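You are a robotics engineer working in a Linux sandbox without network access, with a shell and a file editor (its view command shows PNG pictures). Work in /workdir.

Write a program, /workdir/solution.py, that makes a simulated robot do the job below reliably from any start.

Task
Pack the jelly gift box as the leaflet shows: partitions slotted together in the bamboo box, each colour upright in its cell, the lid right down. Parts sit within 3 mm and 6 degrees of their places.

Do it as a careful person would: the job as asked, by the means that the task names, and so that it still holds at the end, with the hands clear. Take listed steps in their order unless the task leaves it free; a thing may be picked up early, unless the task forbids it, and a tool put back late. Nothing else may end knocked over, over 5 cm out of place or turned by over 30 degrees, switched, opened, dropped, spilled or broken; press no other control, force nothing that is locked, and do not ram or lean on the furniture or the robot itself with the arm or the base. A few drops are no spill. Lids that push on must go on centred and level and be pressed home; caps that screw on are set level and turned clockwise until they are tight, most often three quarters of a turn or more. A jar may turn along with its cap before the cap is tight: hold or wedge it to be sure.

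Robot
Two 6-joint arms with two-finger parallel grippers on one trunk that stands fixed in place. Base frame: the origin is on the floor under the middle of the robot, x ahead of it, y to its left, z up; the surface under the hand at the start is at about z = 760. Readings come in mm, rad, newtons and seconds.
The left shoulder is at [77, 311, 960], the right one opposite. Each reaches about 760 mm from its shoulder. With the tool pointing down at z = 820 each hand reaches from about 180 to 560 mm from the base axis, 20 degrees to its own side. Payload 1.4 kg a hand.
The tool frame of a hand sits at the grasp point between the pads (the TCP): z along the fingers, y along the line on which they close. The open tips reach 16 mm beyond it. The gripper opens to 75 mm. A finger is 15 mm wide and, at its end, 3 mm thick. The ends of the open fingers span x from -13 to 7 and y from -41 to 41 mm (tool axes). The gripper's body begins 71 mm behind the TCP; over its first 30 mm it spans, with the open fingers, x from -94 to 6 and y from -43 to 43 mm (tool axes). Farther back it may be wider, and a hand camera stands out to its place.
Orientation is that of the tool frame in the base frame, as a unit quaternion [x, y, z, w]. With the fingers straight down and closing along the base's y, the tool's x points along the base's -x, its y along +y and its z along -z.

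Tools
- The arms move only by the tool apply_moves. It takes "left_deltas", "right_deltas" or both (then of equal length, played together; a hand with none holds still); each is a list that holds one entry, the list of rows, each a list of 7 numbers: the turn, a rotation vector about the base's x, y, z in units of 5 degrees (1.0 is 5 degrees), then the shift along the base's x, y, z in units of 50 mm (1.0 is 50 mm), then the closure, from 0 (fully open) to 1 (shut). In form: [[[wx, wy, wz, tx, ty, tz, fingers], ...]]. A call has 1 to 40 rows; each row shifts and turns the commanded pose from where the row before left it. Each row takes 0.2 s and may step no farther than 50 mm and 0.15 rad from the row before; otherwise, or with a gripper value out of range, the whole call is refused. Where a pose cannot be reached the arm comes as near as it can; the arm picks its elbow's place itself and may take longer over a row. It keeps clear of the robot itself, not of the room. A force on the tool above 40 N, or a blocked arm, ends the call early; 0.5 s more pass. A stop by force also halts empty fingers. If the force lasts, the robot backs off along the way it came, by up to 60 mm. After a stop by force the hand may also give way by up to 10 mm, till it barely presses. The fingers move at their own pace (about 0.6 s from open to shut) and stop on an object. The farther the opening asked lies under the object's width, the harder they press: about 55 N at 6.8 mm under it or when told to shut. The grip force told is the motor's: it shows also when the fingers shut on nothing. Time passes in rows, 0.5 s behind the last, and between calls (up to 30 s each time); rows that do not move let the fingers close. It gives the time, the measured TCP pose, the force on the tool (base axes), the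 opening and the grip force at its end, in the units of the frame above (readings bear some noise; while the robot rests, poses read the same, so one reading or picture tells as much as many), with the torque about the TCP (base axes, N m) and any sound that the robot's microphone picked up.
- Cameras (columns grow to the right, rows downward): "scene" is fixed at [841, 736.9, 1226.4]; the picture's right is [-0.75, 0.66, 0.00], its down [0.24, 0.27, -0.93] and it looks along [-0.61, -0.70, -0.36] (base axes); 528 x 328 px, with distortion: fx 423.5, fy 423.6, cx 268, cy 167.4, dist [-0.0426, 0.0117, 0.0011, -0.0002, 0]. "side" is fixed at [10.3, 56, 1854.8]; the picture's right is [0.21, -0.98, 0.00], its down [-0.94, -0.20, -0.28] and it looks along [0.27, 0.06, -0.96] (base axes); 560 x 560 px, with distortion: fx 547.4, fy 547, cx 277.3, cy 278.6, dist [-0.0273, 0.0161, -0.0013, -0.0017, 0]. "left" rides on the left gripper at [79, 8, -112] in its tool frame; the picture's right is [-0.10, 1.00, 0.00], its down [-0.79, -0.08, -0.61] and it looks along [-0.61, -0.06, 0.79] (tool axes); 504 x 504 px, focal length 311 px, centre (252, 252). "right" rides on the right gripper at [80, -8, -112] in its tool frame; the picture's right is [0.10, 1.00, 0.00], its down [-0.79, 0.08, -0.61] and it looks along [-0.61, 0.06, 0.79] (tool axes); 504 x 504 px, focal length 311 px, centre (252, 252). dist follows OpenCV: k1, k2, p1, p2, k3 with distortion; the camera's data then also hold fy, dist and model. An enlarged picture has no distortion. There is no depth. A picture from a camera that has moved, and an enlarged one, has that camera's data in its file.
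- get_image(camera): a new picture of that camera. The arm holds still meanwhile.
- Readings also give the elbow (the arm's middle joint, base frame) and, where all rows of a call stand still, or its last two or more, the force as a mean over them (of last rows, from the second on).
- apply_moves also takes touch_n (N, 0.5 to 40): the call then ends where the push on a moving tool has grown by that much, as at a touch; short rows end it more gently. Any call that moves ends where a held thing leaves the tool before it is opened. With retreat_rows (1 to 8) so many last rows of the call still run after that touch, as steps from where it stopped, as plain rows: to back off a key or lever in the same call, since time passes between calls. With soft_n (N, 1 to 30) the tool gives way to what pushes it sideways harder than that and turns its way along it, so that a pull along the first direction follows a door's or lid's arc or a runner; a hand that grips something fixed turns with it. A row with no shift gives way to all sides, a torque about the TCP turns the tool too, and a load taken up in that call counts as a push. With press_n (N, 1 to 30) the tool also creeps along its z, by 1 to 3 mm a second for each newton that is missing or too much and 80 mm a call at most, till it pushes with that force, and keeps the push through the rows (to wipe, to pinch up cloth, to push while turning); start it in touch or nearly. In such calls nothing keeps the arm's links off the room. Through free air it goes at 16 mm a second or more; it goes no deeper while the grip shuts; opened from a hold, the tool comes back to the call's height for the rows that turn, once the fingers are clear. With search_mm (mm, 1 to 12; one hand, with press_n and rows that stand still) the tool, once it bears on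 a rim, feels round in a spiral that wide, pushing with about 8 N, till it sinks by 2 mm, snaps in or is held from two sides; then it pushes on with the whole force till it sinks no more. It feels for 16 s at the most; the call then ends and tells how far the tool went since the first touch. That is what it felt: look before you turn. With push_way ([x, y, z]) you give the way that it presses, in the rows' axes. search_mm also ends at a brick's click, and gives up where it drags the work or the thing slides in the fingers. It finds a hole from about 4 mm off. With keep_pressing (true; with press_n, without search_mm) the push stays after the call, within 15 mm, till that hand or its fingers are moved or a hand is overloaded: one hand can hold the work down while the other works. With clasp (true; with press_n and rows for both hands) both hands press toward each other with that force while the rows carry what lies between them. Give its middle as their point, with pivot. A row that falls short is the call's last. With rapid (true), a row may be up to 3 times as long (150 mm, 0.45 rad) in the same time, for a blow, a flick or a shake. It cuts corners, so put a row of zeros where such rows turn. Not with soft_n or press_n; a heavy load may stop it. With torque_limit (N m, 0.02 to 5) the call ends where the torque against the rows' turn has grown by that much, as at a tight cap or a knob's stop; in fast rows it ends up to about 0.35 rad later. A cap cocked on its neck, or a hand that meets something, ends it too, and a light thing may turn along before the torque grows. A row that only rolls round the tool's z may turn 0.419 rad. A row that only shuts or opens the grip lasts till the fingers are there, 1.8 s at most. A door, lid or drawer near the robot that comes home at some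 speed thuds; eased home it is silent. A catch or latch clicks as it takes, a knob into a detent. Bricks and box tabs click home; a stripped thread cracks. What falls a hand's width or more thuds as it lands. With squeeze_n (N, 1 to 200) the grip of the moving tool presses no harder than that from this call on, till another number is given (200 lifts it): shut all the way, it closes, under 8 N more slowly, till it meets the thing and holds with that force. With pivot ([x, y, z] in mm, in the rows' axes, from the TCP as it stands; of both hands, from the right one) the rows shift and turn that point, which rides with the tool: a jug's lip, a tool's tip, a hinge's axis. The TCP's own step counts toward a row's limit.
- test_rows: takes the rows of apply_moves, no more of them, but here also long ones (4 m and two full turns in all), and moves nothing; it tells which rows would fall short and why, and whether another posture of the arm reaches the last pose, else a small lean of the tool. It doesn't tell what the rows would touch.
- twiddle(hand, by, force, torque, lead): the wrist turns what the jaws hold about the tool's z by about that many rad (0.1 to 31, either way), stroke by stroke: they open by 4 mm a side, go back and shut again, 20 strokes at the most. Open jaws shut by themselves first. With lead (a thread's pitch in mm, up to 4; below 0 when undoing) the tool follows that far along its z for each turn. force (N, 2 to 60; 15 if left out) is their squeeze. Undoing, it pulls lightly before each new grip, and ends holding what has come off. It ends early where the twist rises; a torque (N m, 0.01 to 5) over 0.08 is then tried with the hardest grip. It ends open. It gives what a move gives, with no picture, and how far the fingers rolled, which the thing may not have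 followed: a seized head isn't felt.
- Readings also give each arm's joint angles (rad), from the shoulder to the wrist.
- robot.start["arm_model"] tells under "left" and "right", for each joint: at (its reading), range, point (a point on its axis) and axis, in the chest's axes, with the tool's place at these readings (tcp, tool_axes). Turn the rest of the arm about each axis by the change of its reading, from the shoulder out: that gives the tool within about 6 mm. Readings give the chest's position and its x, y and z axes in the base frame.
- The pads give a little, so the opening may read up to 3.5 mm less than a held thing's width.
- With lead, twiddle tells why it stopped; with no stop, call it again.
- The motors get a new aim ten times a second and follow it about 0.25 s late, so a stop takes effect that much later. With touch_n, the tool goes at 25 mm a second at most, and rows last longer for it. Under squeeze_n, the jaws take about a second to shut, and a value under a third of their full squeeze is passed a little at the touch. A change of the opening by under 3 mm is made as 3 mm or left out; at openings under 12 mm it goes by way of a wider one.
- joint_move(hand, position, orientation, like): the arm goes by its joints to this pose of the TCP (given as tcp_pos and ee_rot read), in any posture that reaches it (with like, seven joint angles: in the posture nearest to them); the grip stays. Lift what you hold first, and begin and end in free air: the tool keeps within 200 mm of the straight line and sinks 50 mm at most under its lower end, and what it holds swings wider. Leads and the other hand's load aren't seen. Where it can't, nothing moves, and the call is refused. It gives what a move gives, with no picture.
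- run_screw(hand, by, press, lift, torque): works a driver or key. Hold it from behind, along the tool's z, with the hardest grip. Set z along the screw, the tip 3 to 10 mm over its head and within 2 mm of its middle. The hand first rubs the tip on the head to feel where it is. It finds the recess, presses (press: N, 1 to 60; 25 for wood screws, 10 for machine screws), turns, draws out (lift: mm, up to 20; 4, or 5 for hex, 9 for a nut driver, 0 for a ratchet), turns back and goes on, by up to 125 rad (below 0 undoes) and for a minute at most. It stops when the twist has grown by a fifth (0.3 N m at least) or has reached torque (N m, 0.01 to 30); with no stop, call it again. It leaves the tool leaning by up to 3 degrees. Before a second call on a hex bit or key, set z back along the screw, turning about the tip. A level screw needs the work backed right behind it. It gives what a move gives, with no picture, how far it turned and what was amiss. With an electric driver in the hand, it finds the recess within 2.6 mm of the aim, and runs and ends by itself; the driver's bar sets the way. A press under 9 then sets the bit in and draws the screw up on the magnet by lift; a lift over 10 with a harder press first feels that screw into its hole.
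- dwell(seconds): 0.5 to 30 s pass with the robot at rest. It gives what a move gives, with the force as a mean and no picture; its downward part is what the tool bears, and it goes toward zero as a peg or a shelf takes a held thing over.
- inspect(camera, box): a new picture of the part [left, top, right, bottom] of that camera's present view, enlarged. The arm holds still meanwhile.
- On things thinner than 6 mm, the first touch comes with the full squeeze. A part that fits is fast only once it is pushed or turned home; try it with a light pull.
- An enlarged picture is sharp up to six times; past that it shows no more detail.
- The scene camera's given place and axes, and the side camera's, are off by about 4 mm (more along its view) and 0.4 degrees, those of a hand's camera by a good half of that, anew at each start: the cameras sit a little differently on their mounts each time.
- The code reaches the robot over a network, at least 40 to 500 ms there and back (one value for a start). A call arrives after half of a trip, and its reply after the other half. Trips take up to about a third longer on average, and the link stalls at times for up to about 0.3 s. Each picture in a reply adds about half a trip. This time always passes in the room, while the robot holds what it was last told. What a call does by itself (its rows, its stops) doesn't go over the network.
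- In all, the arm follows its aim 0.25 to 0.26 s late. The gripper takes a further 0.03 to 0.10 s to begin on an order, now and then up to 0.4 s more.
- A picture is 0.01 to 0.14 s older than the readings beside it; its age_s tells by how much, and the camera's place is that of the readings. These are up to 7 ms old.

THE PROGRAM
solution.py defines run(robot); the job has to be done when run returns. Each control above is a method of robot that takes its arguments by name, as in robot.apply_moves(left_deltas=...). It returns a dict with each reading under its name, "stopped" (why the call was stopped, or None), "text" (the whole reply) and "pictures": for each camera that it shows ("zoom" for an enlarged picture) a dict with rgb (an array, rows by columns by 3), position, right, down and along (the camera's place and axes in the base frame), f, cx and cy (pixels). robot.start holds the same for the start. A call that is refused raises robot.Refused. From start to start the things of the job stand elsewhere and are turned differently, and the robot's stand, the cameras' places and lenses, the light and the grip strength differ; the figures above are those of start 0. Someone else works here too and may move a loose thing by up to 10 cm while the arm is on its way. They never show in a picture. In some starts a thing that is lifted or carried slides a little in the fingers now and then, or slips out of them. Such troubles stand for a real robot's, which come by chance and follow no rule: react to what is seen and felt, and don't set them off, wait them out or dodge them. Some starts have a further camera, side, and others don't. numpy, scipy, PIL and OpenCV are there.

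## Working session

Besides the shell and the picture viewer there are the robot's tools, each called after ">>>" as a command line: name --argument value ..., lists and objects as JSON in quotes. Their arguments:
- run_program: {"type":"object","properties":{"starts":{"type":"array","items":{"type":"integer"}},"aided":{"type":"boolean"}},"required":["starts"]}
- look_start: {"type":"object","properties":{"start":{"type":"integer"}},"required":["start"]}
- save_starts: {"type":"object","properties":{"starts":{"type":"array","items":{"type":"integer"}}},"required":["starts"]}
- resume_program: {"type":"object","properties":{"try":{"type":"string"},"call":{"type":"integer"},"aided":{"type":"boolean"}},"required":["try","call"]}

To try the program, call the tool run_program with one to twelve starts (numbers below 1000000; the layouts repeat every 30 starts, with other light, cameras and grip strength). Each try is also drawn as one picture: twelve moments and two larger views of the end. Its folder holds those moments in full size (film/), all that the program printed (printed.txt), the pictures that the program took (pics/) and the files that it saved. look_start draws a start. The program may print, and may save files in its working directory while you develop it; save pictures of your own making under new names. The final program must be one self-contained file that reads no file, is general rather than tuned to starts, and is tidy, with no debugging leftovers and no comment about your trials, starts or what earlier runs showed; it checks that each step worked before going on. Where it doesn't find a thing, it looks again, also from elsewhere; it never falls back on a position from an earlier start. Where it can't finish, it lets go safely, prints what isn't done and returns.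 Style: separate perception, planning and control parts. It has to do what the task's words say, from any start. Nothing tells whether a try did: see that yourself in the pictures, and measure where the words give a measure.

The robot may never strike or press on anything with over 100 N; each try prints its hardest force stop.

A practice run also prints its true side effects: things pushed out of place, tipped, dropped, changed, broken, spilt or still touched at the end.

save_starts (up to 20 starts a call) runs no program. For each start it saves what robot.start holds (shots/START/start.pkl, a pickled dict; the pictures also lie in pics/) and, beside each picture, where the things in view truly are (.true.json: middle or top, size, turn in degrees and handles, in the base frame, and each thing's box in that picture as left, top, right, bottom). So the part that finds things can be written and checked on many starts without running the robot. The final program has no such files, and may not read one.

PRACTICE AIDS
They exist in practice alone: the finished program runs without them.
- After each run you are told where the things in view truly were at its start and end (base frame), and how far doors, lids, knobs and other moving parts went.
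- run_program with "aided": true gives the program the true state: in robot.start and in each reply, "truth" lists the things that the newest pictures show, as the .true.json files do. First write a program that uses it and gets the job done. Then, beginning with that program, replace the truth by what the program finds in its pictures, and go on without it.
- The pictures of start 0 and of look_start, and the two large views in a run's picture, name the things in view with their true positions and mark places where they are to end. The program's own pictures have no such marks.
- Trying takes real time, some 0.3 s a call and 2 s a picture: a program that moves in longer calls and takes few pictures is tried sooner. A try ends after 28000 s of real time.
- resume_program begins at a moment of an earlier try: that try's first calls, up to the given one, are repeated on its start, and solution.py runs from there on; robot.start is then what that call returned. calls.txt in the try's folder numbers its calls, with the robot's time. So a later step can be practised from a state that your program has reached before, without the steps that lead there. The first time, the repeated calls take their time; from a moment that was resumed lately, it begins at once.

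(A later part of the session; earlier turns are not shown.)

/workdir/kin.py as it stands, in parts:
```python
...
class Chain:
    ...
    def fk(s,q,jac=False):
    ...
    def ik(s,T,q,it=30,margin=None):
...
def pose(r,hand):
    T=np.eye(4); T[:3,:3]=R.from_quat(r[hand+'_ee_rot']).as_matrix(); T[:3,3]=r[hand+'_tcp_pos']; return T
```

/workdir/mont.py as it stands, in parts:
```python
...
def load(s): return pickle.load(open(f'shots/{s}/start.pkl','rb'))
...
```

>>> run_program --starts '[0]'

```text
start 0: the program ran to its end; ended at 159 s after 167 calls; force stops 0; side effects: none; picture: runs/006_start0/film.png
truly, at the start (base frame, mm): bamboo box middle [400.0, 0.0, 773.0], turned -90.0 degrees; jelly cup middle [242.0, 333.0, 783.0], turned -86.0 degrees; jelly cup middle [246.0, 266.0, 783.0], turned -46.0 degrees; jelly cup middle [251.0, 199.0, 783.0], turned -6.0 degrees; jelly cup middle [304.0, 354.0, 783.0], turned 145.0 degrees; jelly cup middle [318.0, 204.0, 783.0], turned 114.0 degrees; jelly cup middle [375.0, 342.0, 783.0], turned 154.0 degrees; jelly cup middle [380.0, 275.0, 783.0], turned -166.0 degrees; jelly cup middle [391.0, 194.0, 783.0], turned 62.0 degrees; long partition middle [327.0, -261.0, 777.0], turned -87.0 degrees; short partition middle [225.0, -266.0, 777.0], turned -87.0 degrees; short partition middle [259.0, -264.0, 777.0], turned -87.0 degrees; short partition middle [293.0, -263.0, 777.0], turned -87.0 degrees; clear lid middle [432.0, -255.0, 799.0], turned -87.0 degrees; partition board middle [354.0, -259.0, 767.0], turned -87.0 degrees; blue jelly cup middle [313.0, 270.0, 783.0], turned 74.0 degrees
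truly, at the end (base frame, mm): bamboo box middle [400.0, 0.0, 773.0], turned -90.0 degrees; jelly cup middle [242.0, 333.0, 783.0], turned -86.0 degrees; jelly cup middle [246.0, 266.0, 783.0], turned -46.0 degrees; jelly cup middle [251.0, 199.0, 783.0], turned -6.0 degrees; jelly cup middle [304.0, 354.0, 783.0], turned 145.0 degrees; jelly cup middle [318.0, 204.0, 783.0], turned 114.0 degrees; jelly cup middle [375.0, 342.0, 783.0], turned 154.0 degrees; jelly cup middle [380.0, 275.0, 783.0], turned -166.0 degrees; jelly cup middle [391.0, 194.0, 783.0], turned 62.0 degrees; long partition middle [327.0, -261.0, 777.0], turned -87.0 degrees; short partition middle [225.0, -266.0, 777.0], turned -87.0 degrees; short partition middle [259.0, -264.0, 777.0], turned -87.0 degrees; short partition middle [293.0, -263.0, 777.0], turned -87.0 degrees; clear lid middle [432.0, -255.0, 799.0], turned -87.0 degrees; partition board middle [354.0, -259.0, 767.0], turned -87.0 degrees; jelly box leaflet middle [625.0, 0.0, 893.0], turned -90.0 degrees
```

```bash
cd /workdir; python3 -c "import matplotlib; print(matplotlib.__version__)"; cat > an1.py <<'E'
from kin import *
np.set_printoptions(precision=1,suppress=True,linewidth=200)
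L=pickle.load(open('runs/006_start0/log.pkl','rb'))
c=Chain(L[0][4],'right')
C=pose(L[0][4],'right'); qc=c.at
for i,(tag,h,d,w,r) in enumerate(L):
    C[:3,3]+=d; C[:3,:3]=R.from_rotvec(np.radians(w)).as_matrix()@C[:3,:3]
    qc,_=c.ik(C,qc); q=np.array(r['right_joint angles'])[J]
    if i<48 or i>125 and (i%2==0 or i>156): print(tag,C[:3,3],np.array(r['right_tcp_pos'])-C[:3,3],'fk',np.abs(c.fk(q)[:3,3]-r['right_tcp_pos']).max().round(1),(q*1000).astype(int),((qc-q)*1000).round().astype(int))
E
python3 an1.py
```

```text
start [ 303.8 -135.   978.8] [0. 0. 0.] fk 0.4 [ 527  243 1559 1354 1581  520] [-1 -1  1  0  0 -2]
go [ 383.8 -135.   878.8] [-5.6 -1.2  2.5] fk 0.2 [ 429  555 1511 1100 1581  428] [ -2  15 -15 -11   1  -9]
zero [ 383.8 -135.   878.8] [-5.3 -1.   2.4] fk 0.4 [ 429  555 1511 1098 1583  429] [ -2  15 -15  -9  -1 -10]
zero [ 383.8 -135.   878.8] [-5.3 -1.   2.5] fk 0.4 [ 429  555 1511 1098 1583  429] [ -2  15 -15  -9  -1 -10]
zero [ 383.8 -135.   878.8] [-5.2 -1.   2.5] fk 0.4 [ 429  555 1511 1098 1583  429] [ -2  15 -15  -9  -1 -10]
dwell [ 383.8 -135.   878.8] [-4.8 -0.9  2.5] fk 0.4 [ 429  555 1510 1098 1583  428] [ -2  15 -14  -9  -1  -9]
ax0 [ 385.3 -135.   878.8] [-4.3 -0.5  2.3] fk 0.6 [ 429  560 1503 1098 1583  428] [ -3  16 -16  -6  -1 -10]
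ax0 [ 386.8 -135.   878.8] [-3.5  0.5  2.2] fk 0.3 [ 428  567 1492 1098 1583  426] [ -4  14 -13  -3  -1 -10]
ax0 [ 388.3 -135.   878.8] [-3.2  0.5  1.2] fk 0.4 [ 428  574 1484 1098 1583  424] [ -5  12 -14   1  -1 -10]
ax0 [ 389.8 -135.   878.8] [-1.3  1.8  2.1] fk 0.6 [ 426  579 1470 1100 1583  424] [ -5  13  -8   2  -1 -11]
ax0 [ 391.3 -135.   878.8] [-1.   2.   1.9] fk 0.3 [ 424  586 1461 1100 1583  422] [ -4  11  -8   5  -1 -10]
ax0 [ 392.8 -135.   878.8] [-1.3  1.7  1.5] fk 0.4 [ 422  590 1457 1101 1583  421] [ -4  12 -12   7  -1 -11]
ax0 [ 394.3 -135.   878.8] [-1.1  2.5  1.1] fk 0.6 [ 422  597 1445 1105 1583  421] [ -5  11  -9   6  -1 -12]
ax0 [ 395.8 -135.   878.8] [-1.5  2.3  1.9] fk 0.3 [ 421  600 1438 1108 1583  419] [ -6  13 -11   7  -1 -12]
ax0 [ 397.3 -135.   878.8] [-0.8  2.5  2. ] fk 0.3 [ 419  609 1424 1114 1583  417] [ -5  10  -6   4  -1 -11]
ax0 [ 398.8 -135.   878.8] [-1.2  2.3  1.7] fk 0.7 [ 417  613 1417 1115 1583  414] [ -5  11  -8   7  -1 -10]
ax0 [ 397.3 -135.   878.8] [0.3 2.3 1.8] fk 0.5 [ 417  613 1419 1115 1583  415] [-3  6 -1  3 -1 -9]
ax0 [ 395.8 -135.   878.8] [1.6 2.5 1.7] fk 0.0 [ 419  613 1419 1115 1583  415] [-4  0  8  0 -1 -8]
ax0 [ 394.3 -135.   878.8] [1.2 1.3 0.3] fk 0.3 [ 419  611 1428 1114 1583  415] [-2 -3  8 -3 -1 -6]
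ax0 [ 392.8 -135.   878.8] [ 1.6  1.7 -0.2] fk 0.2 [ 421  611 1431 1114 1583  415] [-3 -9 14 -6 -1 -5]
ax0 [ 391.3 -135.   878.8] [ 0.3  0.3 -2.4] fk 0.3 [ 419  611 1443 1112 1583  415] [  1 -14  10  -7  -1  -3]
ax0 [ 389.8 -135.   878.8] [-0.7 -0.5 -4.6] fk 0.3 [ 421  609 1456 1108 1583  415] [  0 -17   6  -6  -1  -2]
ax0 [ 388.3 -135.   878.8] [-0.3 -1.1 -4.3] fk 0.2 [ 421  604 1463 1105 1583  415] [  2 -18   7  -6  -1  -1]
ax0 [ 386.8 -135.   878.8] [ 0.3 -0.8 -4.3] fk 0.4 [ 422  600 1468 1105 1583  415] [  2 -19  11 -10  -1   1]
ax0 [ 385.3 -135.   878.8] [-0.3 -1.3 -4.5] fk 0.6 [ 422  593 1482 1098 1583  415] [  4 -17   5  -6  -1   3]
ax0 [ 383.8 -135.   878.8] [ 0.2 -1.6 -4.6] fk 0.6 [ 424  588 1489 1096 1583  415] [  3 -18   7  -7  -1   4]
ax0 [ 382.3 -135.   878.8] [ 0.1 -1.8 -4.4] fk 0.3 [ 424  583 1496 1093 1581  415] [  5 -18   8  -7   1   6]
ax0 [ 380.8 -135.   878.8] [ 0.9 -2.3 -4.1] fk 0.5 [ 424  578 1503 1091 1581  415] [  6 -18   9  -8   1   7]
ax0 [ 379.3 -135.   878.8] [ 1.7 -2.5 -3. ] fk 0.5 [ 424  572 1506 1091 1581  415] [  8 -17  14 -11   1   9]
ax0 [ 377.8 -135.   878.8] [ 0.3 -1.8 -3.7] fk 0.5 [ 429  565 1520 1084 1581  419] [  4 -15   9  -7   1   6]
ax0 [ 376.3 -135.   878.8] [ 0.7 -2.3 -3.4] fk 0.3 [ 429  562 1525 1084 1581  419] [  6 -18  12 -10   1   8]
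ax0 [ 374.8 -135.   878.8] [ 0.5 -1.6 -4. ] fk 0.5 [ 433  557 1534 1079 1581  422] [  3 -18  11  -7   1   6]
ax0 [ 373.3 -135.   878.8] [ 1.  -1.9 -3.5] fk 0.4 [ 433  553 1539 1079 1581  422] [  5 -19  14 -10   1   8]
ax0 [ 371.8 -135.   878.8] [ 0.9 -1.4 -3.2] fk 0.3 [ 436  548 1546 1077 1581  426] [  4 -19  15 -11   1   6]
ax0 [ 370.3 -135.   878.8] [ 0.4 -2.5 -3.6] fk 0.6 [ 436  539 1560 1070 1581  426] [  5 -15   8  -7   1   7]
ax0 [ 368.8 -135.   878.8] [ 0.1 -2.1 -3.3] fk 0.1 [ 438  534 1569 1068 1581  429] [  5 -15   7  -8   1   6]
ax0 [ 370.3 -135.   878.8] [-0.9 -2.5 -3.3] fk 0.1 [ 436  536 1567 1068 1581  428] [  5 -12   1  -5   1   5]
ax0 [ 371.8 -135.   878.8] [-2.4 -2.2 -3.2] fk 0.6 [ 438  536 1567 1070 1581  429] [ 2 -7 -6 -4  1  3]
ax0 [ 373.3 -135.   878.8] [-2.5 -2.  -2.4] fk 0.3 [ 436  536 1562 1070 1581  429] [ 2 -2 -9 -1  1  1]
ax0 [ 374.8 -135.   878.8] [-3.  -1.7 -1.8] fk 0.4 [ 436  536 1559 1070 1581  429] [  0   3 -14   2   1  -1]
ax0 [ 376.3 -135.   878.8] [-2.2 -0.7 -0.3] fk 0.5 [ 435  536 1550 1072 1581  429] [  0   8 -13   2   1  -2]
ax0 [ 377.8 -135.   878.8] [-1.5 -0.1  1. ] fk 0.3 [ 435  538 1541 1072 1581  429] [ -2  12 -12   5   1  -4]
ax0 [ 379.3 -135.   878.8] [-1.1  0.6  1.7] fk 0.5 [ 435  543 1531 1075 1581  429] [ -3  12 -11   5   1  -5]
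ax0 [ 380.8 -135.   878.8] [-1.4  1.2  1.1] fk 0.5 [ 435  548 1524 1075 1581  429] [ -5  12 -12   8   1  -7]
ax0 [ 382.3 -135.   878.8] [-1.5  1.3  1.1] fk 0.4 [ 433  553 1517 1079 1581  428] [ -4  12 -13   7   1  -7]
ax0 [ 383.8 -135.   878.8] [-1.4  1.4  0.6] fk 0.1 [ 431  560 1508 1080 1581  428] [ -4  10 -12   9   1  -9]
ax1 [ 383.8 -133.5  878.8] [-0.5  0.5  1.2] fk 0.5 [ 431  562 1503 1084 1581  429] [ -1  11 -11   7   1  -7]
ax1 [ 383.8 -132.   878.8] [-0.8  0.3  1.4] fk 0.4 [ 435  564 1497 1086 1581  429] [-1 11 -9  6  1 -3]
yaw [ 383.8 -135.   878.8] [-1.5 -1.9 -4.6] fk 0.1 [ 424  576 1508 1080 1581  414] [  4  -5 -13   9   1  -1]
yaw [ 383.8 -135.   878.8] [-1.7 -1.8 -4.4] fk 0.4 [ 426  574 1508 1080 1581  405] [  3  -2 -14  10   1  -5]
yaw [ 383.8 -135.   878.8] [ 0.3 -1.1 -0.9] fk 0.7 [ 428  576 1491 1093 1581  398] [  3  -4   2  -3   2 -10]
yaw [ 383.8 -135.   878.8] [ 0.3 -1.2 -0.9] fk 0.3 [ 428  576 1491 1093 1583  387] [  4  -3   0  -3   0 -12]
yaw [ 383.8 -135.   878.8] [ 0.1 -1.1 -0.8] fk 0.4 [ 429  576 1491 1093 1581  380] [ 3 -3  0 -3  2 -5]
yaw [ 383.8 -135.   878.8] [ 0.3 -1.2 -0.8] fk 0.4 [ 428  576 1491 1093 1581  382] [ 3 -4  2 -3  2  6]
yaw [ 383.8 -135.   878.8] [ 0.1 -0.6 -0.7] fk 0.2 [ 428  576 1491 1093 1581  396] [ 1 -4  3 -3  1  4]
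yaw [ 383.8 -135.   878.8] [ 0.5 -0.6 -0.7] fk 0.7 [ 428  576 1491 1093 1581  405] [ 0 -5  4 -4  1  8]
yaw [ 383.8 -135.   878.8] [ 0.6 -0.4 -0.7] fk 0.4 [ 426  576 1491 1093 1581  414] [ 0 -6  5 -4  1 11]
yaw [ 383.8 -135.   878.8] [ 0.8  0.  -0.8] fk 0.4 [ 424  576 1491 1093 1581  429] [ 1 -7  7 -4  1  9]
yaw [ 383.8 -135.   878.8] [ 0.8  0.1 -0.6] fk 0.3 [ 424  576 1491 1093 1581  443] [-1 -8  8 -5  1  7]
yaw [ 383.8 -135.   878.8] [ 0.9  0.5 -0.6] fk 0.5 [ 424  574 1491 1093 1581  456] [-2 -7 10 -5  0  7]
yaw [ 383.8 -135.   878.8] [ 0.7  1.  -0.7] fk 0.3 [ 424  576 1491 1093 1583  461] [-2 -9 10 -5 -2  2]
yaw [ 383.8 -135.   878.8] [ 0.5  1.1 -0.7] fk 0.6 [ 426  574 1491 1093 1581  459] [-3 -6  8 -5  1 -9]
yaw [ 383.8 -135.   878.8] [ 0.4  0.7 -0.6] fk 0.5 [ 426  574 1491 1093 1583  447] [-1 -5  7 -4 -1 -9]
yaw [ 383.8 -135.   878.8] [ 0.3  0.6 -0.6] fk 0.5 [ 426  574 1491 1093 1583  438] [  0  -4   5  -4  -1 -13]
yaw [ 383.8 -135.   878.8] [ 0.1  0.3 -0.8] fk 0.5 [ 428  574 1492 1093 1583  429] [ -1  -4   4  -4  -1 -10]
down [ 383.8 -135.   848.8] [1.4 1.1 6.2] fk 0.4 [ 428  595 1552 1000 1583  428] [ -1  11  11 -14  -1  -9]
up [ 383.8 -135.   878.8] [-2.8 -1.2 -8.5] fk 0.8 [ 426  586 1506 1082 1583  428] [  1 -16 -10   7  -1  -9]
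down [ 383.8 -135.   848.8] [2.  0.8 6.1] fk 0.4 [ 426  593 1555  995 1583  426] [ 1 13  8 -9 -1 -7]
up [ 383.8 -135.   878.8] [-2.4 -1.2 -8.2] fk 0.5 [ 426  586 1506 1082 1583  426] [  1 -16 -10   7  -1  -7]
down [ 383.8 -135.   848.8] [2.3 1.2 6.2] fk 0.4 [ 428  595 1552  995 1583  426] [-1 11 11 -9 -1 -7]
up [ 383.8 -135.   878.8] [-3.  -1.  -9.1] fk 0.2 [ 428  588 1508 1080 1583  426] [ -1 -18 -12   9  -1  -7]
down [ 383.8 -135.   848.8] [2.5 1.9 6.2] fk 0.2 [ 428  590 1559  986 1583  426] [-1 16  4  0 -1 -7]
up [ 383.8 -135.   878.8] [ -5.3  -2.2 -11.5] fk 0.3 [ 428  588 1520 1077 1583  426] [ -1 -18 -24  12  -1  -7]
down [ 383.8 -135.   848.8] [2.1 1.3 6.4] fk 0.6 [ 428  586 1566  984 1583  426] [-1 20 -3  2 -1 -7]
up [ 383.8 -135.   878.8] [-4.1 -1.3 -9.6] fk 0.4 [ 428  585 1515 1079 1583  426] [ -1 -15 -19  10  -1  -7]Traceback (most recent call last):
  File "<string>", line 1, in <module>
    import matplotlib; print(matplotlib.__version__)
    ^^^^^^^^^^^^^^^^^
ModuleNotFoundError: No module named 'matplotlib'
```

```bash
cd /workdir; cat > exp2.py <<'E'
LOG=[]
D=R.from_quat([0,1,0,0])
def E(yaw,pitch): return (R.from_euler('z',yaw,degrees=True)*R.from_euler('y',-pitch,degrees=True)*D).as_matrix()
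class Arm:
    def __init__(s,robot,hand):
        s.robot=robot;s.hand=hand;s.c=Chain(robot.start,hand);s.C=pose(robot.start,hand);s.g=0;s.r=robot.start
        p=robot.start['pictures'][hand]; K=np.eye(4); K[:3,:3]=np.c_[p['right'],p['down'],p['along']]; K[:3,3]=p['position']
        s.X=np.linalg.inv(s.C)@K
    def go(s,T,g=None,**k):
        if g is not None: s.g=g
        d=T[:3,3]-s.C[:3,3]; w=R.from_matrix(T[:3,:3]@s.C[:3,:3].T).as_rotvec()
        n=int(max(1,np.ceil(np.linalg.norm(d)/25),np.ceil(np.linalg.norm(w)/0.1)))
        rows=[list(np.degrees(w)/5/n)+list(d/50/n)+[s.g]]*n+[[0]*6+[s.g]]*2
        s.r=s.robot.apply_moves(**{s.hand+'_deltas':[rows]},**k); s.C=T.copy()
        e=np.linalg.norm(np.array(s.r[s.hand+'_tcp_pos'])-T[:3,3])
        if s.r['stopped'] or e>20: print('STOP',e,s.r['stopped'],s.r['text'][-400:]); s.C=pose(s.r,s.hand)
    def shot(s,tag):
        r=s.robot.get_image(camera=s.hand)
        LOG.append(dict(tag=tag,hand=s.hand,r={a:b for a,b in s.r.items() if a!='pictures'},pic=r['pictures'][s.hand],cmd=s.C.copy()))
def mk(Rm,p):
    T=np.eye(4);T[:3,:3]=Rm;T[:3,3]=p;return T
def run(robot):
    box=[t for t in robot.start['truth'] if t['name']=='bamboo box'][0]; c=np.array(box['centre'])
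    rng=np.random.default_rng(0)
    arms={h:Arm(robot,h) for h in ('left','right')}
    for h,sg in (('left',1),('right',-1)): arms[h].go(mk(E(0,0),[300,sg*380,980]))
    for h,sg in (('right',-1),('left',1)):
        a=arms[h]; P=[]
        q0=np.array([0.6,0.7,1.2,1.1,1.57,0.5])
        while len(P)<(22 if h=='right' else 12):
            yaw=-sg*rng.uniform(-30,110); Rm=E(yaw,rng.uniform(-10,25))@R.from_rotvec([rng.uniform(-.2,.2),0,0]).as_matrix()
            Rc=Rm@a.X[:3,:3]; ray=Rc@np.array([0,-0.36,1]); ray/=np.linalg.norm(ray)
            T=mk(Rm,c-ray*rng.uniform(210,290)-Rm@a.X[:3,3])
            q,e=a.c.ik(T,q0,margin=0.1)
            if e<0.1 and T[2,3]>850 and q[2]>0.4: P.append((yaw*-sg,T))
        P.sort(key=lambda t:t[0])
        for i,(y,T) in enumerate(P):
            a.go(T); a.shot('rand')
            if h=='right' and i==8:
                q,_=a.c.ik(T,q0)
                for j in range(6):
                    for s in (1,-1):
                        dq=np.zeros(6); dq[j]=0.06*s
                        a.go(a.c.fk(q+dq)); a.go(T); a.shot('j%d%+d'%(j,s))
                for g in (0.33,0.66,1): a.go(T,g); a.shot('g')
                a.go(T,0)
        a.go(mk(E(0,0),[330,sg*150,980])); a.go(mk(E(0,0),[300,sg*380,980]))
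    pickle.dump(dict(log=LOG,start={a:b for a,b in robot.start.items() if a!='pictures'}),open('log.pkl','wb'))
E
cat kin.py exp2.py > solution.py
```

```text
(no output)
```

>>> run_program --starts '[0,4,9]' --aided true

```text
start 0: the program ran to its end; ended at 133 s after 117 calls; force stops 0; side effects: none; picture: runs/007_start0/film.png
truly, at the start (base frame, mm): bamboo box middle [400.0, 0.0, 773.0], turned -90.0 degrees; jelly cup middle [242.0, 333.0, 783.0], turned -86.0 degrees; jelly cup middle [246.0, 266.0, 783.0], turned -46.0 degrees; jelly cup middle [251.0, 199.0, 783.0], turned -6.0 degrees; jelly cup middle [304.0, 354.0, 783.0], turned 145.0 degrees; jelly cup middle [318.0, 204.0, 783.0], turned 114.0 degrees; jelly cup middle [375.0, 342.0, 783.0], turned 154.0 degrees; jelly cup middle [380.0, 275.0, 783.0], turned -166.0 degrees; jelly cup middle [391.0, 194.0, 783.0], turned 62.0 degrees; long partition middle [327.0, -261.0, 777.0], turned -87.0 degrees; short partition middle [225.0, -266.0, 777.0], turned -87.0 degrees; short partition middle [259.0, -264.0, 777.0], turned -87.0 degrees; short partition middle [293.0, -263.0, 777.0], turned -87.0 degrees; clear lid middle [432.0, -255.0, 799.0], turned -87.0 degrees; partition board middle [354.0, -259.0, 767.0], turned -87.0 degrees; blue jelly cup middle [313.0, 270.0, 783.0], turned 74.0 degrees
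truly, at the end (base frame, mm): bamboo box middle [400.0, 0.0, 773.0], turned -90.0 degrees; jelly cup middle [242.0, 333.0, 783.0], turned -86.0 degrees; jelly cup middle [246.0, 266.0, 783.0], turned -46.0 degrees; jelly cup middle [251.0, 199.0, 783.0], turned -6.0 degrees; jelly cup middle [304.0, 354.0, 783.0], turned 145.0 degrees; jelly cup middle [318.0, 204.0, 783.0], turned 114.0 degrees; jelly cup middle [375.0, 342.0, 783.0], turned 154.0 degrees; jelly cup middle [380.0, 275.0, 783.0], turned -166.0 degrees; jelly cup middle [391.0, 194.0, 783.0], turned 62.0 degrees; long partition middle [327.0, -261.0, 777.0], turned -87.0 degrees; short partition middle [225.0, -266.0, 777.0], turned -87.0 degrees; short partition middle [259.0, -264.0, 777.0], turned -87.0 degrees; short partition middle [293.0, -263.0, 777.0], turned -87.0 degrees; clear lid middle [432.0, -255.0, 799.0], turned -87.0 degrees; blue jelly cup middle [313.0, 270.0, 783.0], turned 74.0 degrees; jelly tray middle [313.0, 270.0, 766.0], turned -86.0 degrees

start 4: the program ran to its end; ended at 142 s after 117 calls; force stops 0; side effects: none; picture: runs/007_start4/film.png
truly, at the start (base frame, mm): bamboo box middle [443.0, -56.0, 773.0], turned -73.0 degrees; jelly cup middle [310.0, 279.0, 783.0], turned -96.0 degrees; jelly cup middle [303.0, 212.0, 783.0], turned -56.0 degrees; jelly cup middle [296.0, 146.0, 783.0], turned -16.0 degrees; jelly cup middle [377.0, 272.0, 783.0], turned 24.0 degrees; jelly cup middle [363.0, 139.0, 783.0], turned 104.0 degrees; jelly cup middle [444.0, 265.0, 783.0], turned 144.0 degrees; jelly cup middle [436.0, 198.0, 783.0], turned -176.0 degrees; jelly cup middle [429.0, 131.0, 783.0], turned -136.0 degrees; long partition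 middle [378.0, -320.0, 777.0], turned -90.0 degrees; short partition middle [276.0, -320.0, 777.0], turned -90.0 degrees; short partition middle [310.0, -320.0, 777.0], turned -90.0 degrees; short partition middle [344.0, -320.0, 777.0], turned -90.0 degrees; clear lid middle [483.0, -320.0, 799.0], turned -90.0 degrees; partition board middle [405.0, -320.0, 767.0], turned -90.0 degrees; blue jelly cup middle [370.0, 205.0, 783.0], turned 64.0 degrees
truly, at the end (base frame, mm): bamboo box middle [443.0, -56.0, 773.0], turned -73.0 degrees; jelly cup middle [310.0, 279.0, 783.0], turned -96.0 degrees; jelly cup middle [303.0, 212.0, 783.0], turned -56.0 degrees; jelly cup middle [296.0, 146.0, 783.0], turned -16.0 degrees; jelly cup middle [377.0, 272.0, 783.0], turned 24.0 degrees; jelly cup middle [363.0, 139.0, 783.0], turned 104.0 degrees; jelly cup middle [444.0, 265.0, 783.0], turned 144.0 degrees; jelly cup middle [436.0, 198.0, 783.0], turned -176.0 degrees; jelly cup middle [429.0, 131.0, 783.0], turned -136.0 degrees; long partition middle [378.0, -320.0, 777.0], turned -90.0 degrees; short partition middle [276.0, -320.0, 777.0], turned -90.0 degrees; short partition middle [310.0, -320.0, 777.0], turned -90.0 degrees; short partition middle [344.0, -320.0, 777.0], turned -90.0 degrees; clear lid middle [483.0, -320.0, 799.0], turned -90.0 degrees; partition board middle [405.0, -320.0, 767.0], turned -90.0 degrees; blue jelly cup middle [370.0, 205.0, 783.0], turned 64.0 degrees

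start 9: the program ran to its end; ended at 126 s after 117 calls; force stops 0; side effects: none; picture: runs/007_start9/film.png
truly, at the start (base frame, mm): bamboo box middle [451.0, -48.0, 773.0], turned -90.0 degrees; jelly cup middle [329.0, 269.0, 783.0], turned -93.0 degrees; jelly cup middle [320.0, 175.0, 783.0], turned 102.0 degrees; jelly cup middle [326.0, 118.0, 783.0], turned 166.0 degrees; jelly cup middle [395.0, 266.0, 783.0], turned 27.0 degrees; jelly cup middle [389.0, 132.0, 783.0], turned 107.0 degrees; jelly cup middle [462.0, 262.0, 783.0], turned 147.0 degrees; jelly cup middle [459.0, 195.0, 783.0], turned -173.0 degrees; jelly cup middle [455.0, 128.0, 783.0], turned -133.0 degrees; long partition middle [378.0, -320.0, 777.0], turned -90.0 degrees; short partition middle [276.0, -320.0, 777.0], turned -90.0 degrees; short partition middle [310.0, -320.0, 777.0], turned -90.0 degrees; short partition middle [344.0, -320.0, 777.0], turned -90.0 degrees; clear lid middle [483.0, -320.0, 799.0], turned -90.0 degrees; blue jelly cup middle [392.0, 199.0, 783.0], turned 67.0 degrees; jelly tray middle [392.0, 199.0, 766.0], turned -93.0 degrees
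truly, at the end (base frame, mm): bamboo box middle [451.0, -48.0, 773.0], turned -90.0 degrees; jelly cup middle [329.0, 269.0, 783.0], turned -93.0 degrees; jelly cup middle [320.0, 175.0, 783.0], turned 102.0 degrees; jelly cup middle [326.0, 118.0, 783.0], turned 166.0 degrees; jelly cup middle [395.0, 266.0, 783.0], turned 27.0 degrees; jelly cup middle [389.0, 132.0, 783.0], turned 107.0 degrees; jelly cup middle [462.0, 262.0, 783.0], turned 147.0 degrees; jelly cup middle [459.0, 195.0, 783.0], turned -173.0 degrees; jelly cup middle [455.0, 128.0, 783.0], turned -133.0 degrees; long partition middle [378.0, -320.0, 777.0], turned -90.0 degrees; short partition middle [276.0, -320.0, 777.0], turned -90.0 degrees; short partition middle [310.0, -320.0, 777.0], turned -90.0 degrees; short partition middle [344.0, -320.0, 777.0], turned -90.0 degrees; clear lid middle [483.0, -320.0, 799.0], turned -90.0 degrees; partition board middle [405.0, -320.0, 767.0], turned -90.0 degrees; blue jelly cup middle [392.0, 199.0, 783.0], turned 67.0 degrees
```

```bash
cd /workdir; cat > vis0.py <<'E'
import numpy as np, cv2, pickle
from scipy.spatial import ConvexHull
from scipy.spatial.transform import Rotation as R
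from PIL import Image
from kin import *
def mk(Rm,p):
    T=np.eye(4);T[:3,:3]=Rm;T[:3,3]=p;return T
def ap(T,P): return P@T[:3,:3].T+T[:3,3]
inv=np.linalg.inv
def campose(p): return mk(R.from_matrix(np.c_[p['right'],p['down'],p['along']]).as_matrix(),p['position'])
def proj(p,Pc): return Pc[...,:2]/Pc[...,2:]*p['f']+[p['cx']-0.5,p['cy']-0.5]
def planes(V):
    eq=ConvexHull(V).equations; _,i=np.unique(np.round(eq,4),axis=0,return_index=True); return eq[i]
def stack(sol):
    P=[planes(v) for v in sol]; m=max(map(len,P))
    return np.array([np.vstack([p]+[p[:1]]*(m-len(p))) for p in P])
def hidden(PL,eye,P,eps=0.3):
    d=eye-P; L=np.linalg.norm(d,axis=1); d=d/L[:,None]
    num=-(np.einsum('smk,nk->nsm',PL[...,:3],P)+PL[...,3]+0.02); den=np.einsum('smk,nk->nsm',PL[...,:3],d)
    den=np.where(np.abs(den)<1e-9,1e-9,den); t=num/den
    t0=np.where(den<0,t,eps).max(2); t1=np.where(den>0,t,1e9).min(2)
    return (np.maximum(t0,eps)<np.minimum(t1,L[:,None])).any(1)
def boxv(x0,x1,y0,y1,z0,z1): return np.array([[x,y,z] for x in (x0,x1) for y in (y0,y1) for z in (z0,z1)],float)
G=dict(fx=115,fy=63,fz=4.5,ox=109.8,oy=57.8,ch=3.0,cz=3.0,ix=102.5,iy=50.5,H=27,ld=3.2,gw=2.0,gc=2.0,pitch=52)
def boxmodel(g):
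    globals().update({'_'+k:v for k,v in g.items()})
    sol=[boxv(-_fx,_fx,-_fy,_fy,0,_fz)]; ed=[]
    for ax,(F,O,I,Fo,Oo,Io,gr) in enumerate(((_fy,_oy,_iy,_fx,_ox,_ix,[-_pitch,0,_pitch]),(_fx,_ox,_ix,_fy,_oy,_iy,[0]))):
        for s in (1,-1):
            def M(a,b,z): return np.array([a,s*b,z] if ax==0 else [s*b,a,z],float)
            prof=[(I+_ld,_fz),(O,_fz),(O,_H-_cz),(O-_ch,_H),(I+_ld,_H)]
            sol.append(np.array([M(a,b,z) for a in (-Oo+1,Oo-1) for b,z in prof]))
            for nm,L,b,z in (('ftop',Fo,F,_fz),('fbot',Fo,F,0),('sh',Oo,O,_H-_cz),('top',Oo,O-_ch,_H),('wb',Oo,O,_fz)):
                ed.append((nm,M(-L+4,b,z),M(L-4,b,z),M(0,1,0)))
            cut=[-Io-_gw]+gr+[Io+_gw]
            for k in range(len(cut)-1):
                a0,a1=cut[k]+_gw,cut[k+1]-_gw; c0=_gc*(k>0); c1=_gc*(k<len(cut)-2)
                sol.append(np.array([M(a,b,z) for b in (I,I+_ld) for a,z in ((a0,_fz),(a1,_fz),(a1,_H-c1),(a1-c1,_H),(a0+c0,_H),(a0,_H-c0))]))
                ed.append(('in',M(a0+c0+1,I,_H),M(a1-c1-1,I,_H),M(0,-1,0)))
                ed.append(('floor',M(a0+c0+1,I,_fz),M(a1-c1-1,I,_fz),M(0,-1,0)))
                if c0: ed.append(('gr',M(a0,I,_fz+2),M(a0,I,_H-_gc-1),M(-1,0,0)))
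                if c1: ed.append(('gr',M(a1,I,_fz+2),M(a1,I,_H-_gc-1),M(1,0,0)))
    return sol,ed
def samples(ed,N):
    P=[];Dd=[];K=[];O=[]
    for (nm,a,b,o),n in zip(ed,N):
        t=(np.arange(n)+.5)/n; P.append(a+t[:,None]*(b-a)); Dd+=[(b-a)/np.linalg.norm(b-a)]*n; K+=[nm]*n; O+=[o]*n
    return np.vstack(P),np.array(Dd),np.array(K),np.array(O)
def gripmask(pic):
    im=pic['rgb'].astype(int); m=np.zeros(im.shape[:2],np.uint8)
    return m
def measure(pic,F,T,P,Dd,O,rng,signed):
    Pc=ap(T,P); uv=proj(pic,Pc); t=proj(pic,ap(T,P+Dd*.1))-uv; t/=np.linalg.norm(t,axis=1)[:,None]
    n=np.c_[-t[:,1],t[:,0]]
    if signed is not None: n=n*np.sign((n*(proj(pic,ap(T,signed))-uv)).sum(1))[:,None]*-1
    s=np.arange(-rng-1,rng+1.01,0.5); a=np.array([-3,-1.5,0,1.5,3])
    X=uv[:,None,None]+s[None,:,None,None]*n[:,None,None]+a[None,None,:,None]*t[:,None,None]
    X=X.reshape(len(P),-1,2).astype(np.float32)
    V=cv2.remap(F,X[...,0],X[...,1],cv2.INTER_CUBIC,borderMode=cv2.BORDER_REPLICATE).reshape(len(P),len(s),len(a),-1).mean(2)
    g=V[:,2:]-V[:,:-2]; s=s[1:-1]
    g=-g[...,0] if signed is not None else np.linalg.norm(g,axis=2)
    pk=(g[:,1:-1]>=g[:,:-2])&(g[:,1:-1]>g[:,2:])
    sc=np.where(pk,g[:,1:-1]*np.exp(-.5*(s[1:-1]/rng/1.0)**2),0); i=sc.argmax(1)+1; k=np.arange(len(P))
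    y0,y1,y2=g[k,i-1],g[k,i],g[k,i+1]; off=s[i]+0.5*np.clip(0.5*(y0-y2)/np.minimum(y0-2*y1+y2,-1e-6),-1,1)
    return uv+off[:,None]*n,n,np.where(sc.max(1)>0,y1,0)
def solve(pic,T,P,uv,n,w,c,T0=None):
    for it in range(6):
        Pc=ap(T,P); r=((proj(pic,Pc)-uv)*n).sum(1)
        z=Pc[:,2]; a=pic['f']/z[:,None]*np.c_[n,-(n*Pc[:,:2]).sum(1)/z]
        o=T[:3,3]; Jm=np.c_[a,np.cross(Pc-o,a)]
        W=w/(1+(r/c)**2)**2 if it else w/(1+(r/c/2)**2)
        H=Jm.T@(Jm*W[:,None])+np.diag([1e-3]*3+[30]*3); d=-np.linalg.solve(H,Jm.T@(W*r))
        T=mk(R.from_rotvec(d[3:]).as_matrix()@T[:3,:3],o+d[:3])
    return T,r,W,H
SOL,ED=boxmodel(G); PL=stack(SOL); N=[max(1,int(np.linalg.norm(e[2]-e[1])/5)) for e in ED]
SP,SD,SK,SO=samples(ED,N)
def wood(pic):
    im=pic['rgb'].astype(np.float32); return (im[...,0]*.6+im[...,1]*.4-im[...,2])
def fitbox(pic,T,mask,kinds=('in','gr')):
    Wd=wood(pic); Wb=cv2.GaussianBlur(np.clip(Wd,-10,40),(0,0),1.0); im=pic['rgb'].astype(np.float32)
    for st,(rng,c) in enumerate(((45,10),(25,5),(10,2),(4,1),(2.5,.7),(2,.5),(2,.5))):
        eye=inv(T)[:3,3]; uv=proj(pic,ap(T,SP)); ok=(uv>4).all(1)&(uv<499).all(1)&(ap(T,SP)[:,2]>30)
        ok[ok]=~mask[uv[ok,1].astype(int),uv[ok,0].astype(int)]
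        ok[ok]=~hidden(PL,eye,SP[ok])
        ray=SP-eye; ray/=np.linalg.norm(ray,axis=1)[:,None]; side=np.cross(ray,SD); side/=np.linalg.norm(side,axis=1)[:,None]
        sil=np.zeros(len(SP),bool); ins=SP.copy()
        for s in (1,-1):
            Q=SP[ok]+s*side[ok]*0.15+ray[ok]*80
            free=~hidden(PL,eye,Q); idx=np.nonzero(ok)[0][free]; sil[idx]=True; ins[idx]=SP[idx]-s*side[idx]
        i=np.nonzero(sil)[0]
        u,n,g=measure(pic,Wb if st<3 else Wd,T,SP[i],SD[i],SO[i],rng,ins[i]); w=np.clip(g/(10 if st<3 else 30),0,1)**2
        if st>=4:
            i2=np.nonzero(ok&~sil&np.isin(SK,kinds))[0]
            u2,n2,g2=measure(pic,im,T,SP[i2],SD[i2],SO[i2],rng,None)
            i=np.r_[i,i2];u=np.r_[u,u2];n=np.r_[n,n2];w=np.r_[w,np.clip(g2/30,0,1)**2]
        T,r,W,H=solve(pic,T,SP[i],u,n,w,c)
    return T,dict(i=i,u=u,n=n,w=w,r=r,W=W,H=H,sil=sil[i])
def darkmask(pic):
    m=np.zeros((504,504),np.uint8)
    cv2.fillPoly(m,[np.array([[172,198],[184,198],[185,250],[168,350],[322,350],[318,215],[340,212],[385,290],[480,360],[504,504],[0,504],[0,370],[100,270]])],1)
    return m>0
def draw(pic,T,S=2,res=None,ed=ED):
    im=cv2.resize(pic['rgb'],None,fx=S,fy=S,interpolation=cv2.INTER_CUBIC)
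    P,_,_,_=samples(ed,[max(1,int(np.linalg.norm(e[2]-e[1])/1.5)) for e in ed]); P=P[~hidden(PL,inv(T)[:3,3],P)]
    for u in (proj(pic,ap(T,P))+.5)*S-.5:
        if 0<=u[0]<im.shape[1]-1 and 0<=u[1]<im.shape[0]-1: im[int(round(u[1])),int(round(u[0]))]=(255,0,0)
    return im
def boxT(x,y,yaw): return mk(R.from_euler('z',yaw,degrees=True).as_matrix(),[x,y,760])
E
cat > an2.py <<'E'
from vis0 import *
import time
np.set_printoptions(precision=1,suppress=True,linewidth=200)
out={}
for s,B in ((0,boxT(400,0,-90)),(4,boxT(443,-56,-73)),(9,boxT(451,-48,-90))):
    D=pickle.load(open(f'runs/007_start{s}/log.pkl','rb')); ims=[]
    for k,l in enumerate(D['log']):
        pic=l['pic']; m=darkmask(pic)
        if l['hand']=='left': m=m[:,::-1]
        if l['tag']=='g': m=m.copy(); m[200:]=True
        t=time.time();T,res=fitbox(pic,inv(campose(pic))@B,m); l['T']=T; l['res']=res
        if k%8==0: ims.append(draw(pic,T,1)[:350])
        l['q']=(np.abs(res['r'])<.6).mean()
    print(time.time()-t,[round(l['q'],1) for l in D['log']].__repr__().replace('np.float64',''))
    D['B']=B; out[s]=D
    Image.fromarray(np.vstack([np.hstack(ims[:3]),np.hstack(ims[3:6])])).save(f'v/f{s}.png')
pickle.dump(out,open('fit7.pkl','wb'))
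E
python3 an2.py
```

```text
0.13606929779052734 [(0.7), (0.7), (0.8), (0.7), (0.9), (0.8), (0.7), (0.8), (0.7), (0.7), (0.7), (0.7), (0.7), (0.7), (0.7), (0.7), (0.7), (0.7), (0.7), (0.7), (0.7), (0.7), (0.7), (0.7), (0.8), (0.7), (0.7), (0.9), (1.0), (0.7), (1.0), (0.9), (0.9), (0.9), (0.9), (0.8), (1.0), (0.9), (0.8), (1.0), (0.9), (0.9), (0.9), (0.9), (0.9), (1.0), (1.0), (1.0), (0.9)]
0.1439495086669922 [(0.9), (0.9), (0.8), (0.8), (0.8), (0.8), (0.9), (0.9), (0.9), (0.9), (0.9), (0.9), (0.9), (0.9), (0.9), (0.9), (0.9), (0.9), (0.9), (0.9), (0.9), (0.9), (0.9), (0.9), (0.9), (0.8), (0.9), (0.8), (1.0), (1.0), (0.9), (1.0), (1.0), (0.9), (1.0), (0.9), (1.0), (0.8), (0.8), (0.7), (0.8), (0.7), (0.8), (0.9), (0.9), (1.0), (0.8), (0.9), (1.0)]
0.12941980361938477 [(0.8), (0.7), (0.8), (0.8), (0.8), (0.8), (0.7), (0.8), (0.7), (0.7), (0.7), (0.7), (0.7), (0.7), (0.7), (0.7), (0.7), (0.7), (0.7), (0.7), (0.7), (0.7), (0.7), (0.8), (0.9), (0.7), (0.7), (0.9), (1.0), (0.7), (1.0), (1.0), (0.9), (0.9), (0.9), (0.9), (1.0), (0.9), (0.9), (0.8), (0.9), (0.9), (0.8), (0.9), (1.0), (0.9), (1.0), (0.9), (1.0)]
```

View /workdir/v/f4.png

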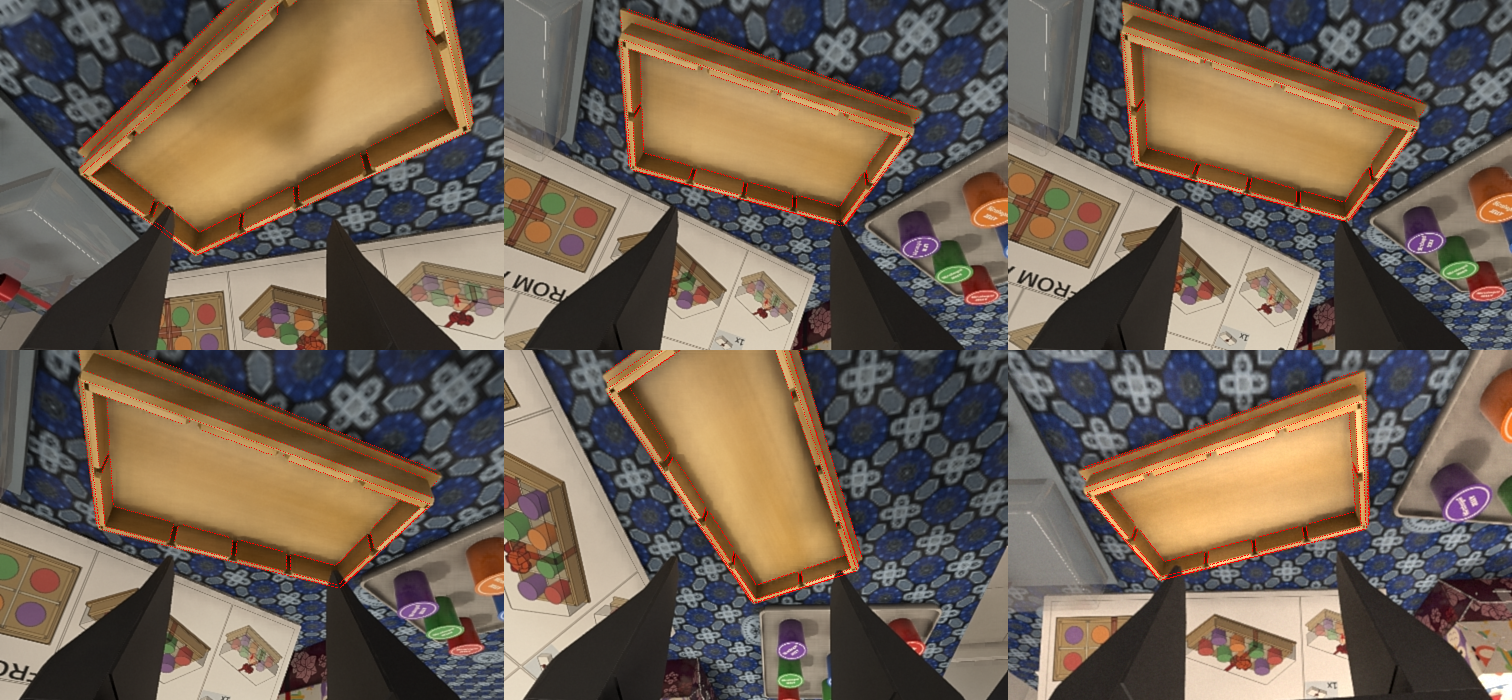

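```bash
cd /workdir; cat > an3.py <<'E'
import vis0
from vis0 import *
np.set_printoptions(precision=2,suppress=True,linewidth=200)
out=pickle.load(open('fit7.pkl','rb'))
names=['fz','ox','oy','ch','cz','ix','iy','gw','pitch','fx','fy','H']
g=dict(G)
for it in range(4):
    sol,ed=boxmodel(g); vis0.PL=stack(sol); vis0.SP=SP=samples(ed,N)[0]
    dP=[]
    for n in names:
        h=dict(g);h[n]+=.01; dP.append((samples(boxmodel(h)[1],N)[0]-SP)/.01)
    A=np.zeros((len(names)+1,)*2);b=np.zeros(len(names)+1); st={}
    for s,D in out.items():
        for l in D['log']:
            if l['tag']!='rand': continue
            pic=l['pic']; m=darkmask(pic)
            if l['hand']=='left': m=m[:,::-1]
            T,res=fitbox(pic,l['T'],m,kinds=('in','gr','floor','wb','ftop','sh'))
            i,n,r,W=res['i'],res['n'],res['r'],res['W']; Pc=ap(T,SP[i]); z=Pc[:,2]
            a=pic['f']/z[:,None]*np.c_[n,-(n*Pc[:,:2]).sum(1)/z]; Jp=np.c_[a,np.cross(Pc-T[:3,3],a)]
            Jg=np.array([((d[i]@T[:3,:3].T)*a).sum(1) for d in dP]+[res['sil']*1.0]).T
            Hp=Jp.T@(Jp*W[:,None]); C=Jg.T@(Jp*W[:,None]); K=C@inv(Hp)
            A+=Jg.T@(Jg*W[:,None])-K@C.T; b+=Jg.T@(W*r)-K@(Jp.T@(W*r))
            for k,sl,rr,w in zip(SK[i],res['sil'],r,res['w']):
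                if w>.5: st.setdefault((str(k),bool(sl)),[]).append(rr)
    A[9,9]+=1e7; b[9]+=1e7*(g['fx']-115)
    d=-np.linalg.solve(A+np.eye(len(b)),b)
    for n,x in zip(names,d): g[n]+=x*1.3
    print({n:round(float(g[n]),2) for n in names},'bias',d[-1])
print({k:(len(v),round(float(np.median(v)),2),round(float(np.median(np.abs(v-np.median(v)))),2)) for k,v in st.items()})
E
python3 an3.py
```

```text
{'fz': 3.37, 'ox': 109.68, 'oy': 57.66, 'ch': 1.91, 'cz': 2.34, 'ix': 102.56, 'iy': 50.47, 'gw': 1.98, 'pitch': 52.0, 'fx': 115.0, 'fy': 63.13, 'H': 25.03} bias -0.02384420557758599
{'fz': 3.19, 'ox': 109.68, 'oy': 57.61, 'ch': 1.81, 'cz': 2.53, 'ix': 102.56, 'iy': 50.45, 'gw': 1.98, 'pitch': 52.01, 'fx': 115.0, 'fy': 63.18, 'H': 24.73} bias -0.00664827013922161
{'fz': 3.07, 'ox': 109.68, 'oy': 57.59, 'ch': 1.77, 'cz': 2.62, 'ix': 102.56, 'iy': 50.45, 'gw': 1.97, 'pitch': 52.01, 'fx': 115.0, 'fy': 63.19, 'H': 24.59} bias -0.0017961962321666413
{'fz': 2.99, 'ox': 109.67, 'oy': 57.58, 'ch': 1.75, 'cz': 2.65, 'ix': 102.56, 'iy': 50.45, 'gw': 1.97, 'pitch': 52.01, 'fx': 115.0, 'fy': 63.2, 'H': 24.5} bias -0.0019341688436405376
{('top', True): (4509, -0.02, 0.13), ('fbot', True): (1342, 0.09, 0.16), ('ftop', True): (1674, 0.1, 0.15), ('sh', True): (2243, -0.06, 0.12), ('in', False): (7941, 0.0, 0.08), ('floor', False): (4327, -0.02, 0.07), ('gr', False): (3069, -0.02, 0.14), ('ftop', False): (2629, -0.06, 0.09), ('sh', False): (3999, -0.04, 0.06), ('wb', False): (1921, 0.16, 0.09)}
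```

```bash
cd /workdir; sed -i "s/('ftop',Fo,F,_fz),('fbot',Fo,F,0)/('ftop',Fo,F,_ft),('fbot',Fo,F,_fb)/; s/sol=\[boxv(-_fx,_fx,-_fy,_fy,0,_fz)\]/sol=[boxv(-_fx,_fx,-_fy,_fy,_fb,min(_ft,_fz))]/; s/^G=dict.*/G=dict(fx=115,fy=63.0,fz=5,ft=5,fb=2,ox=109.6,oy=57.6,ch=1.75,cz=2.6,ix=102.5,iy=50.5,H=27,ld=3.2,gw=2.0,gc=2.0,pitch=52)/" vis0.py
sed -i "s/'fx','fy','H'\]/'fx','fy','ft','fb']/; s/A\[9,9\]+=1e7; b\[9\]+=1e7\*(g\['fx'\]-115)/A[8,8]+=1e7; b[8]+=1e7*(g['pitch']-52)/" an3.py; python3 an2.py >/dev/null; python3 an3.py
```

```text
{'fz': 5.59, 'ox': 109.59, 'oy': 57.58, 'ch': 1.93, 'cz': 2.79, 'ix': 102.52, 'iy': 50.47, 'gw': 1.98, 'pitch': 52.0, 'fx': 114.94, 'fy': 62.93, 'ft': 4.67, 'fb': 2.16} bias 0.16229119595463104
{'fz': 5.57, 'ox': 109.59, 'oy': 57.55, 'ch': 1.99, 'cz': 2.84, 'ix': 102.52, 'iy': 50.46, 'gw': 1.97, 'pitch': 52.0, 'fx': 114.91, 'fy': 62.92, 'ft': 4.62, 'fb': 2.38} bias 0.1878105983068743
{'fz': 5.57, 'ox': 109.58, 'oy': 57.55, 'ch': 2.01, 'cz': 2.85, 'ix': 102.51, 'iy': 50.46, 'gw': 1.97, 'pitch': 52.0, 'fx': 114.9, 'fy': 62.91, 'ft': 4.62, 'fb': 2.56} bias 0.19947315085367856
{'fz': 5.57, 'ox': 109.57, 'oy': 57.54, 'ch': 2.02, 'cz': 2.85, 'ix': 102.51, 'iy': 50.46, 'gw': 1.97, 'pitch': 52.0, 'fx': 114.89, 'fy': 62.91, 'ft': 4.62, 'fb': 2.67} bias 0.20511086370477785
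{('top', True): (4331, -0.16, 0.14), ('fbot', True): (1344, -0.17, 0.19), ('ftop', True): (1656, -0.12, 0.11), ('sh', True): (2312, -0.18, 0.13), ('in', False): (7934, -0.03, 0.09), ('floor', False): (4291, -0.04, 0.09), ('gr', False): (3070, -0.01, 0.13), ('ftop', False): (2611, 0.02, 0.08), ('sh', False): (3998, -0.01, 0.05), ('wb', False): (1930, 0.08, 0.07)}
```

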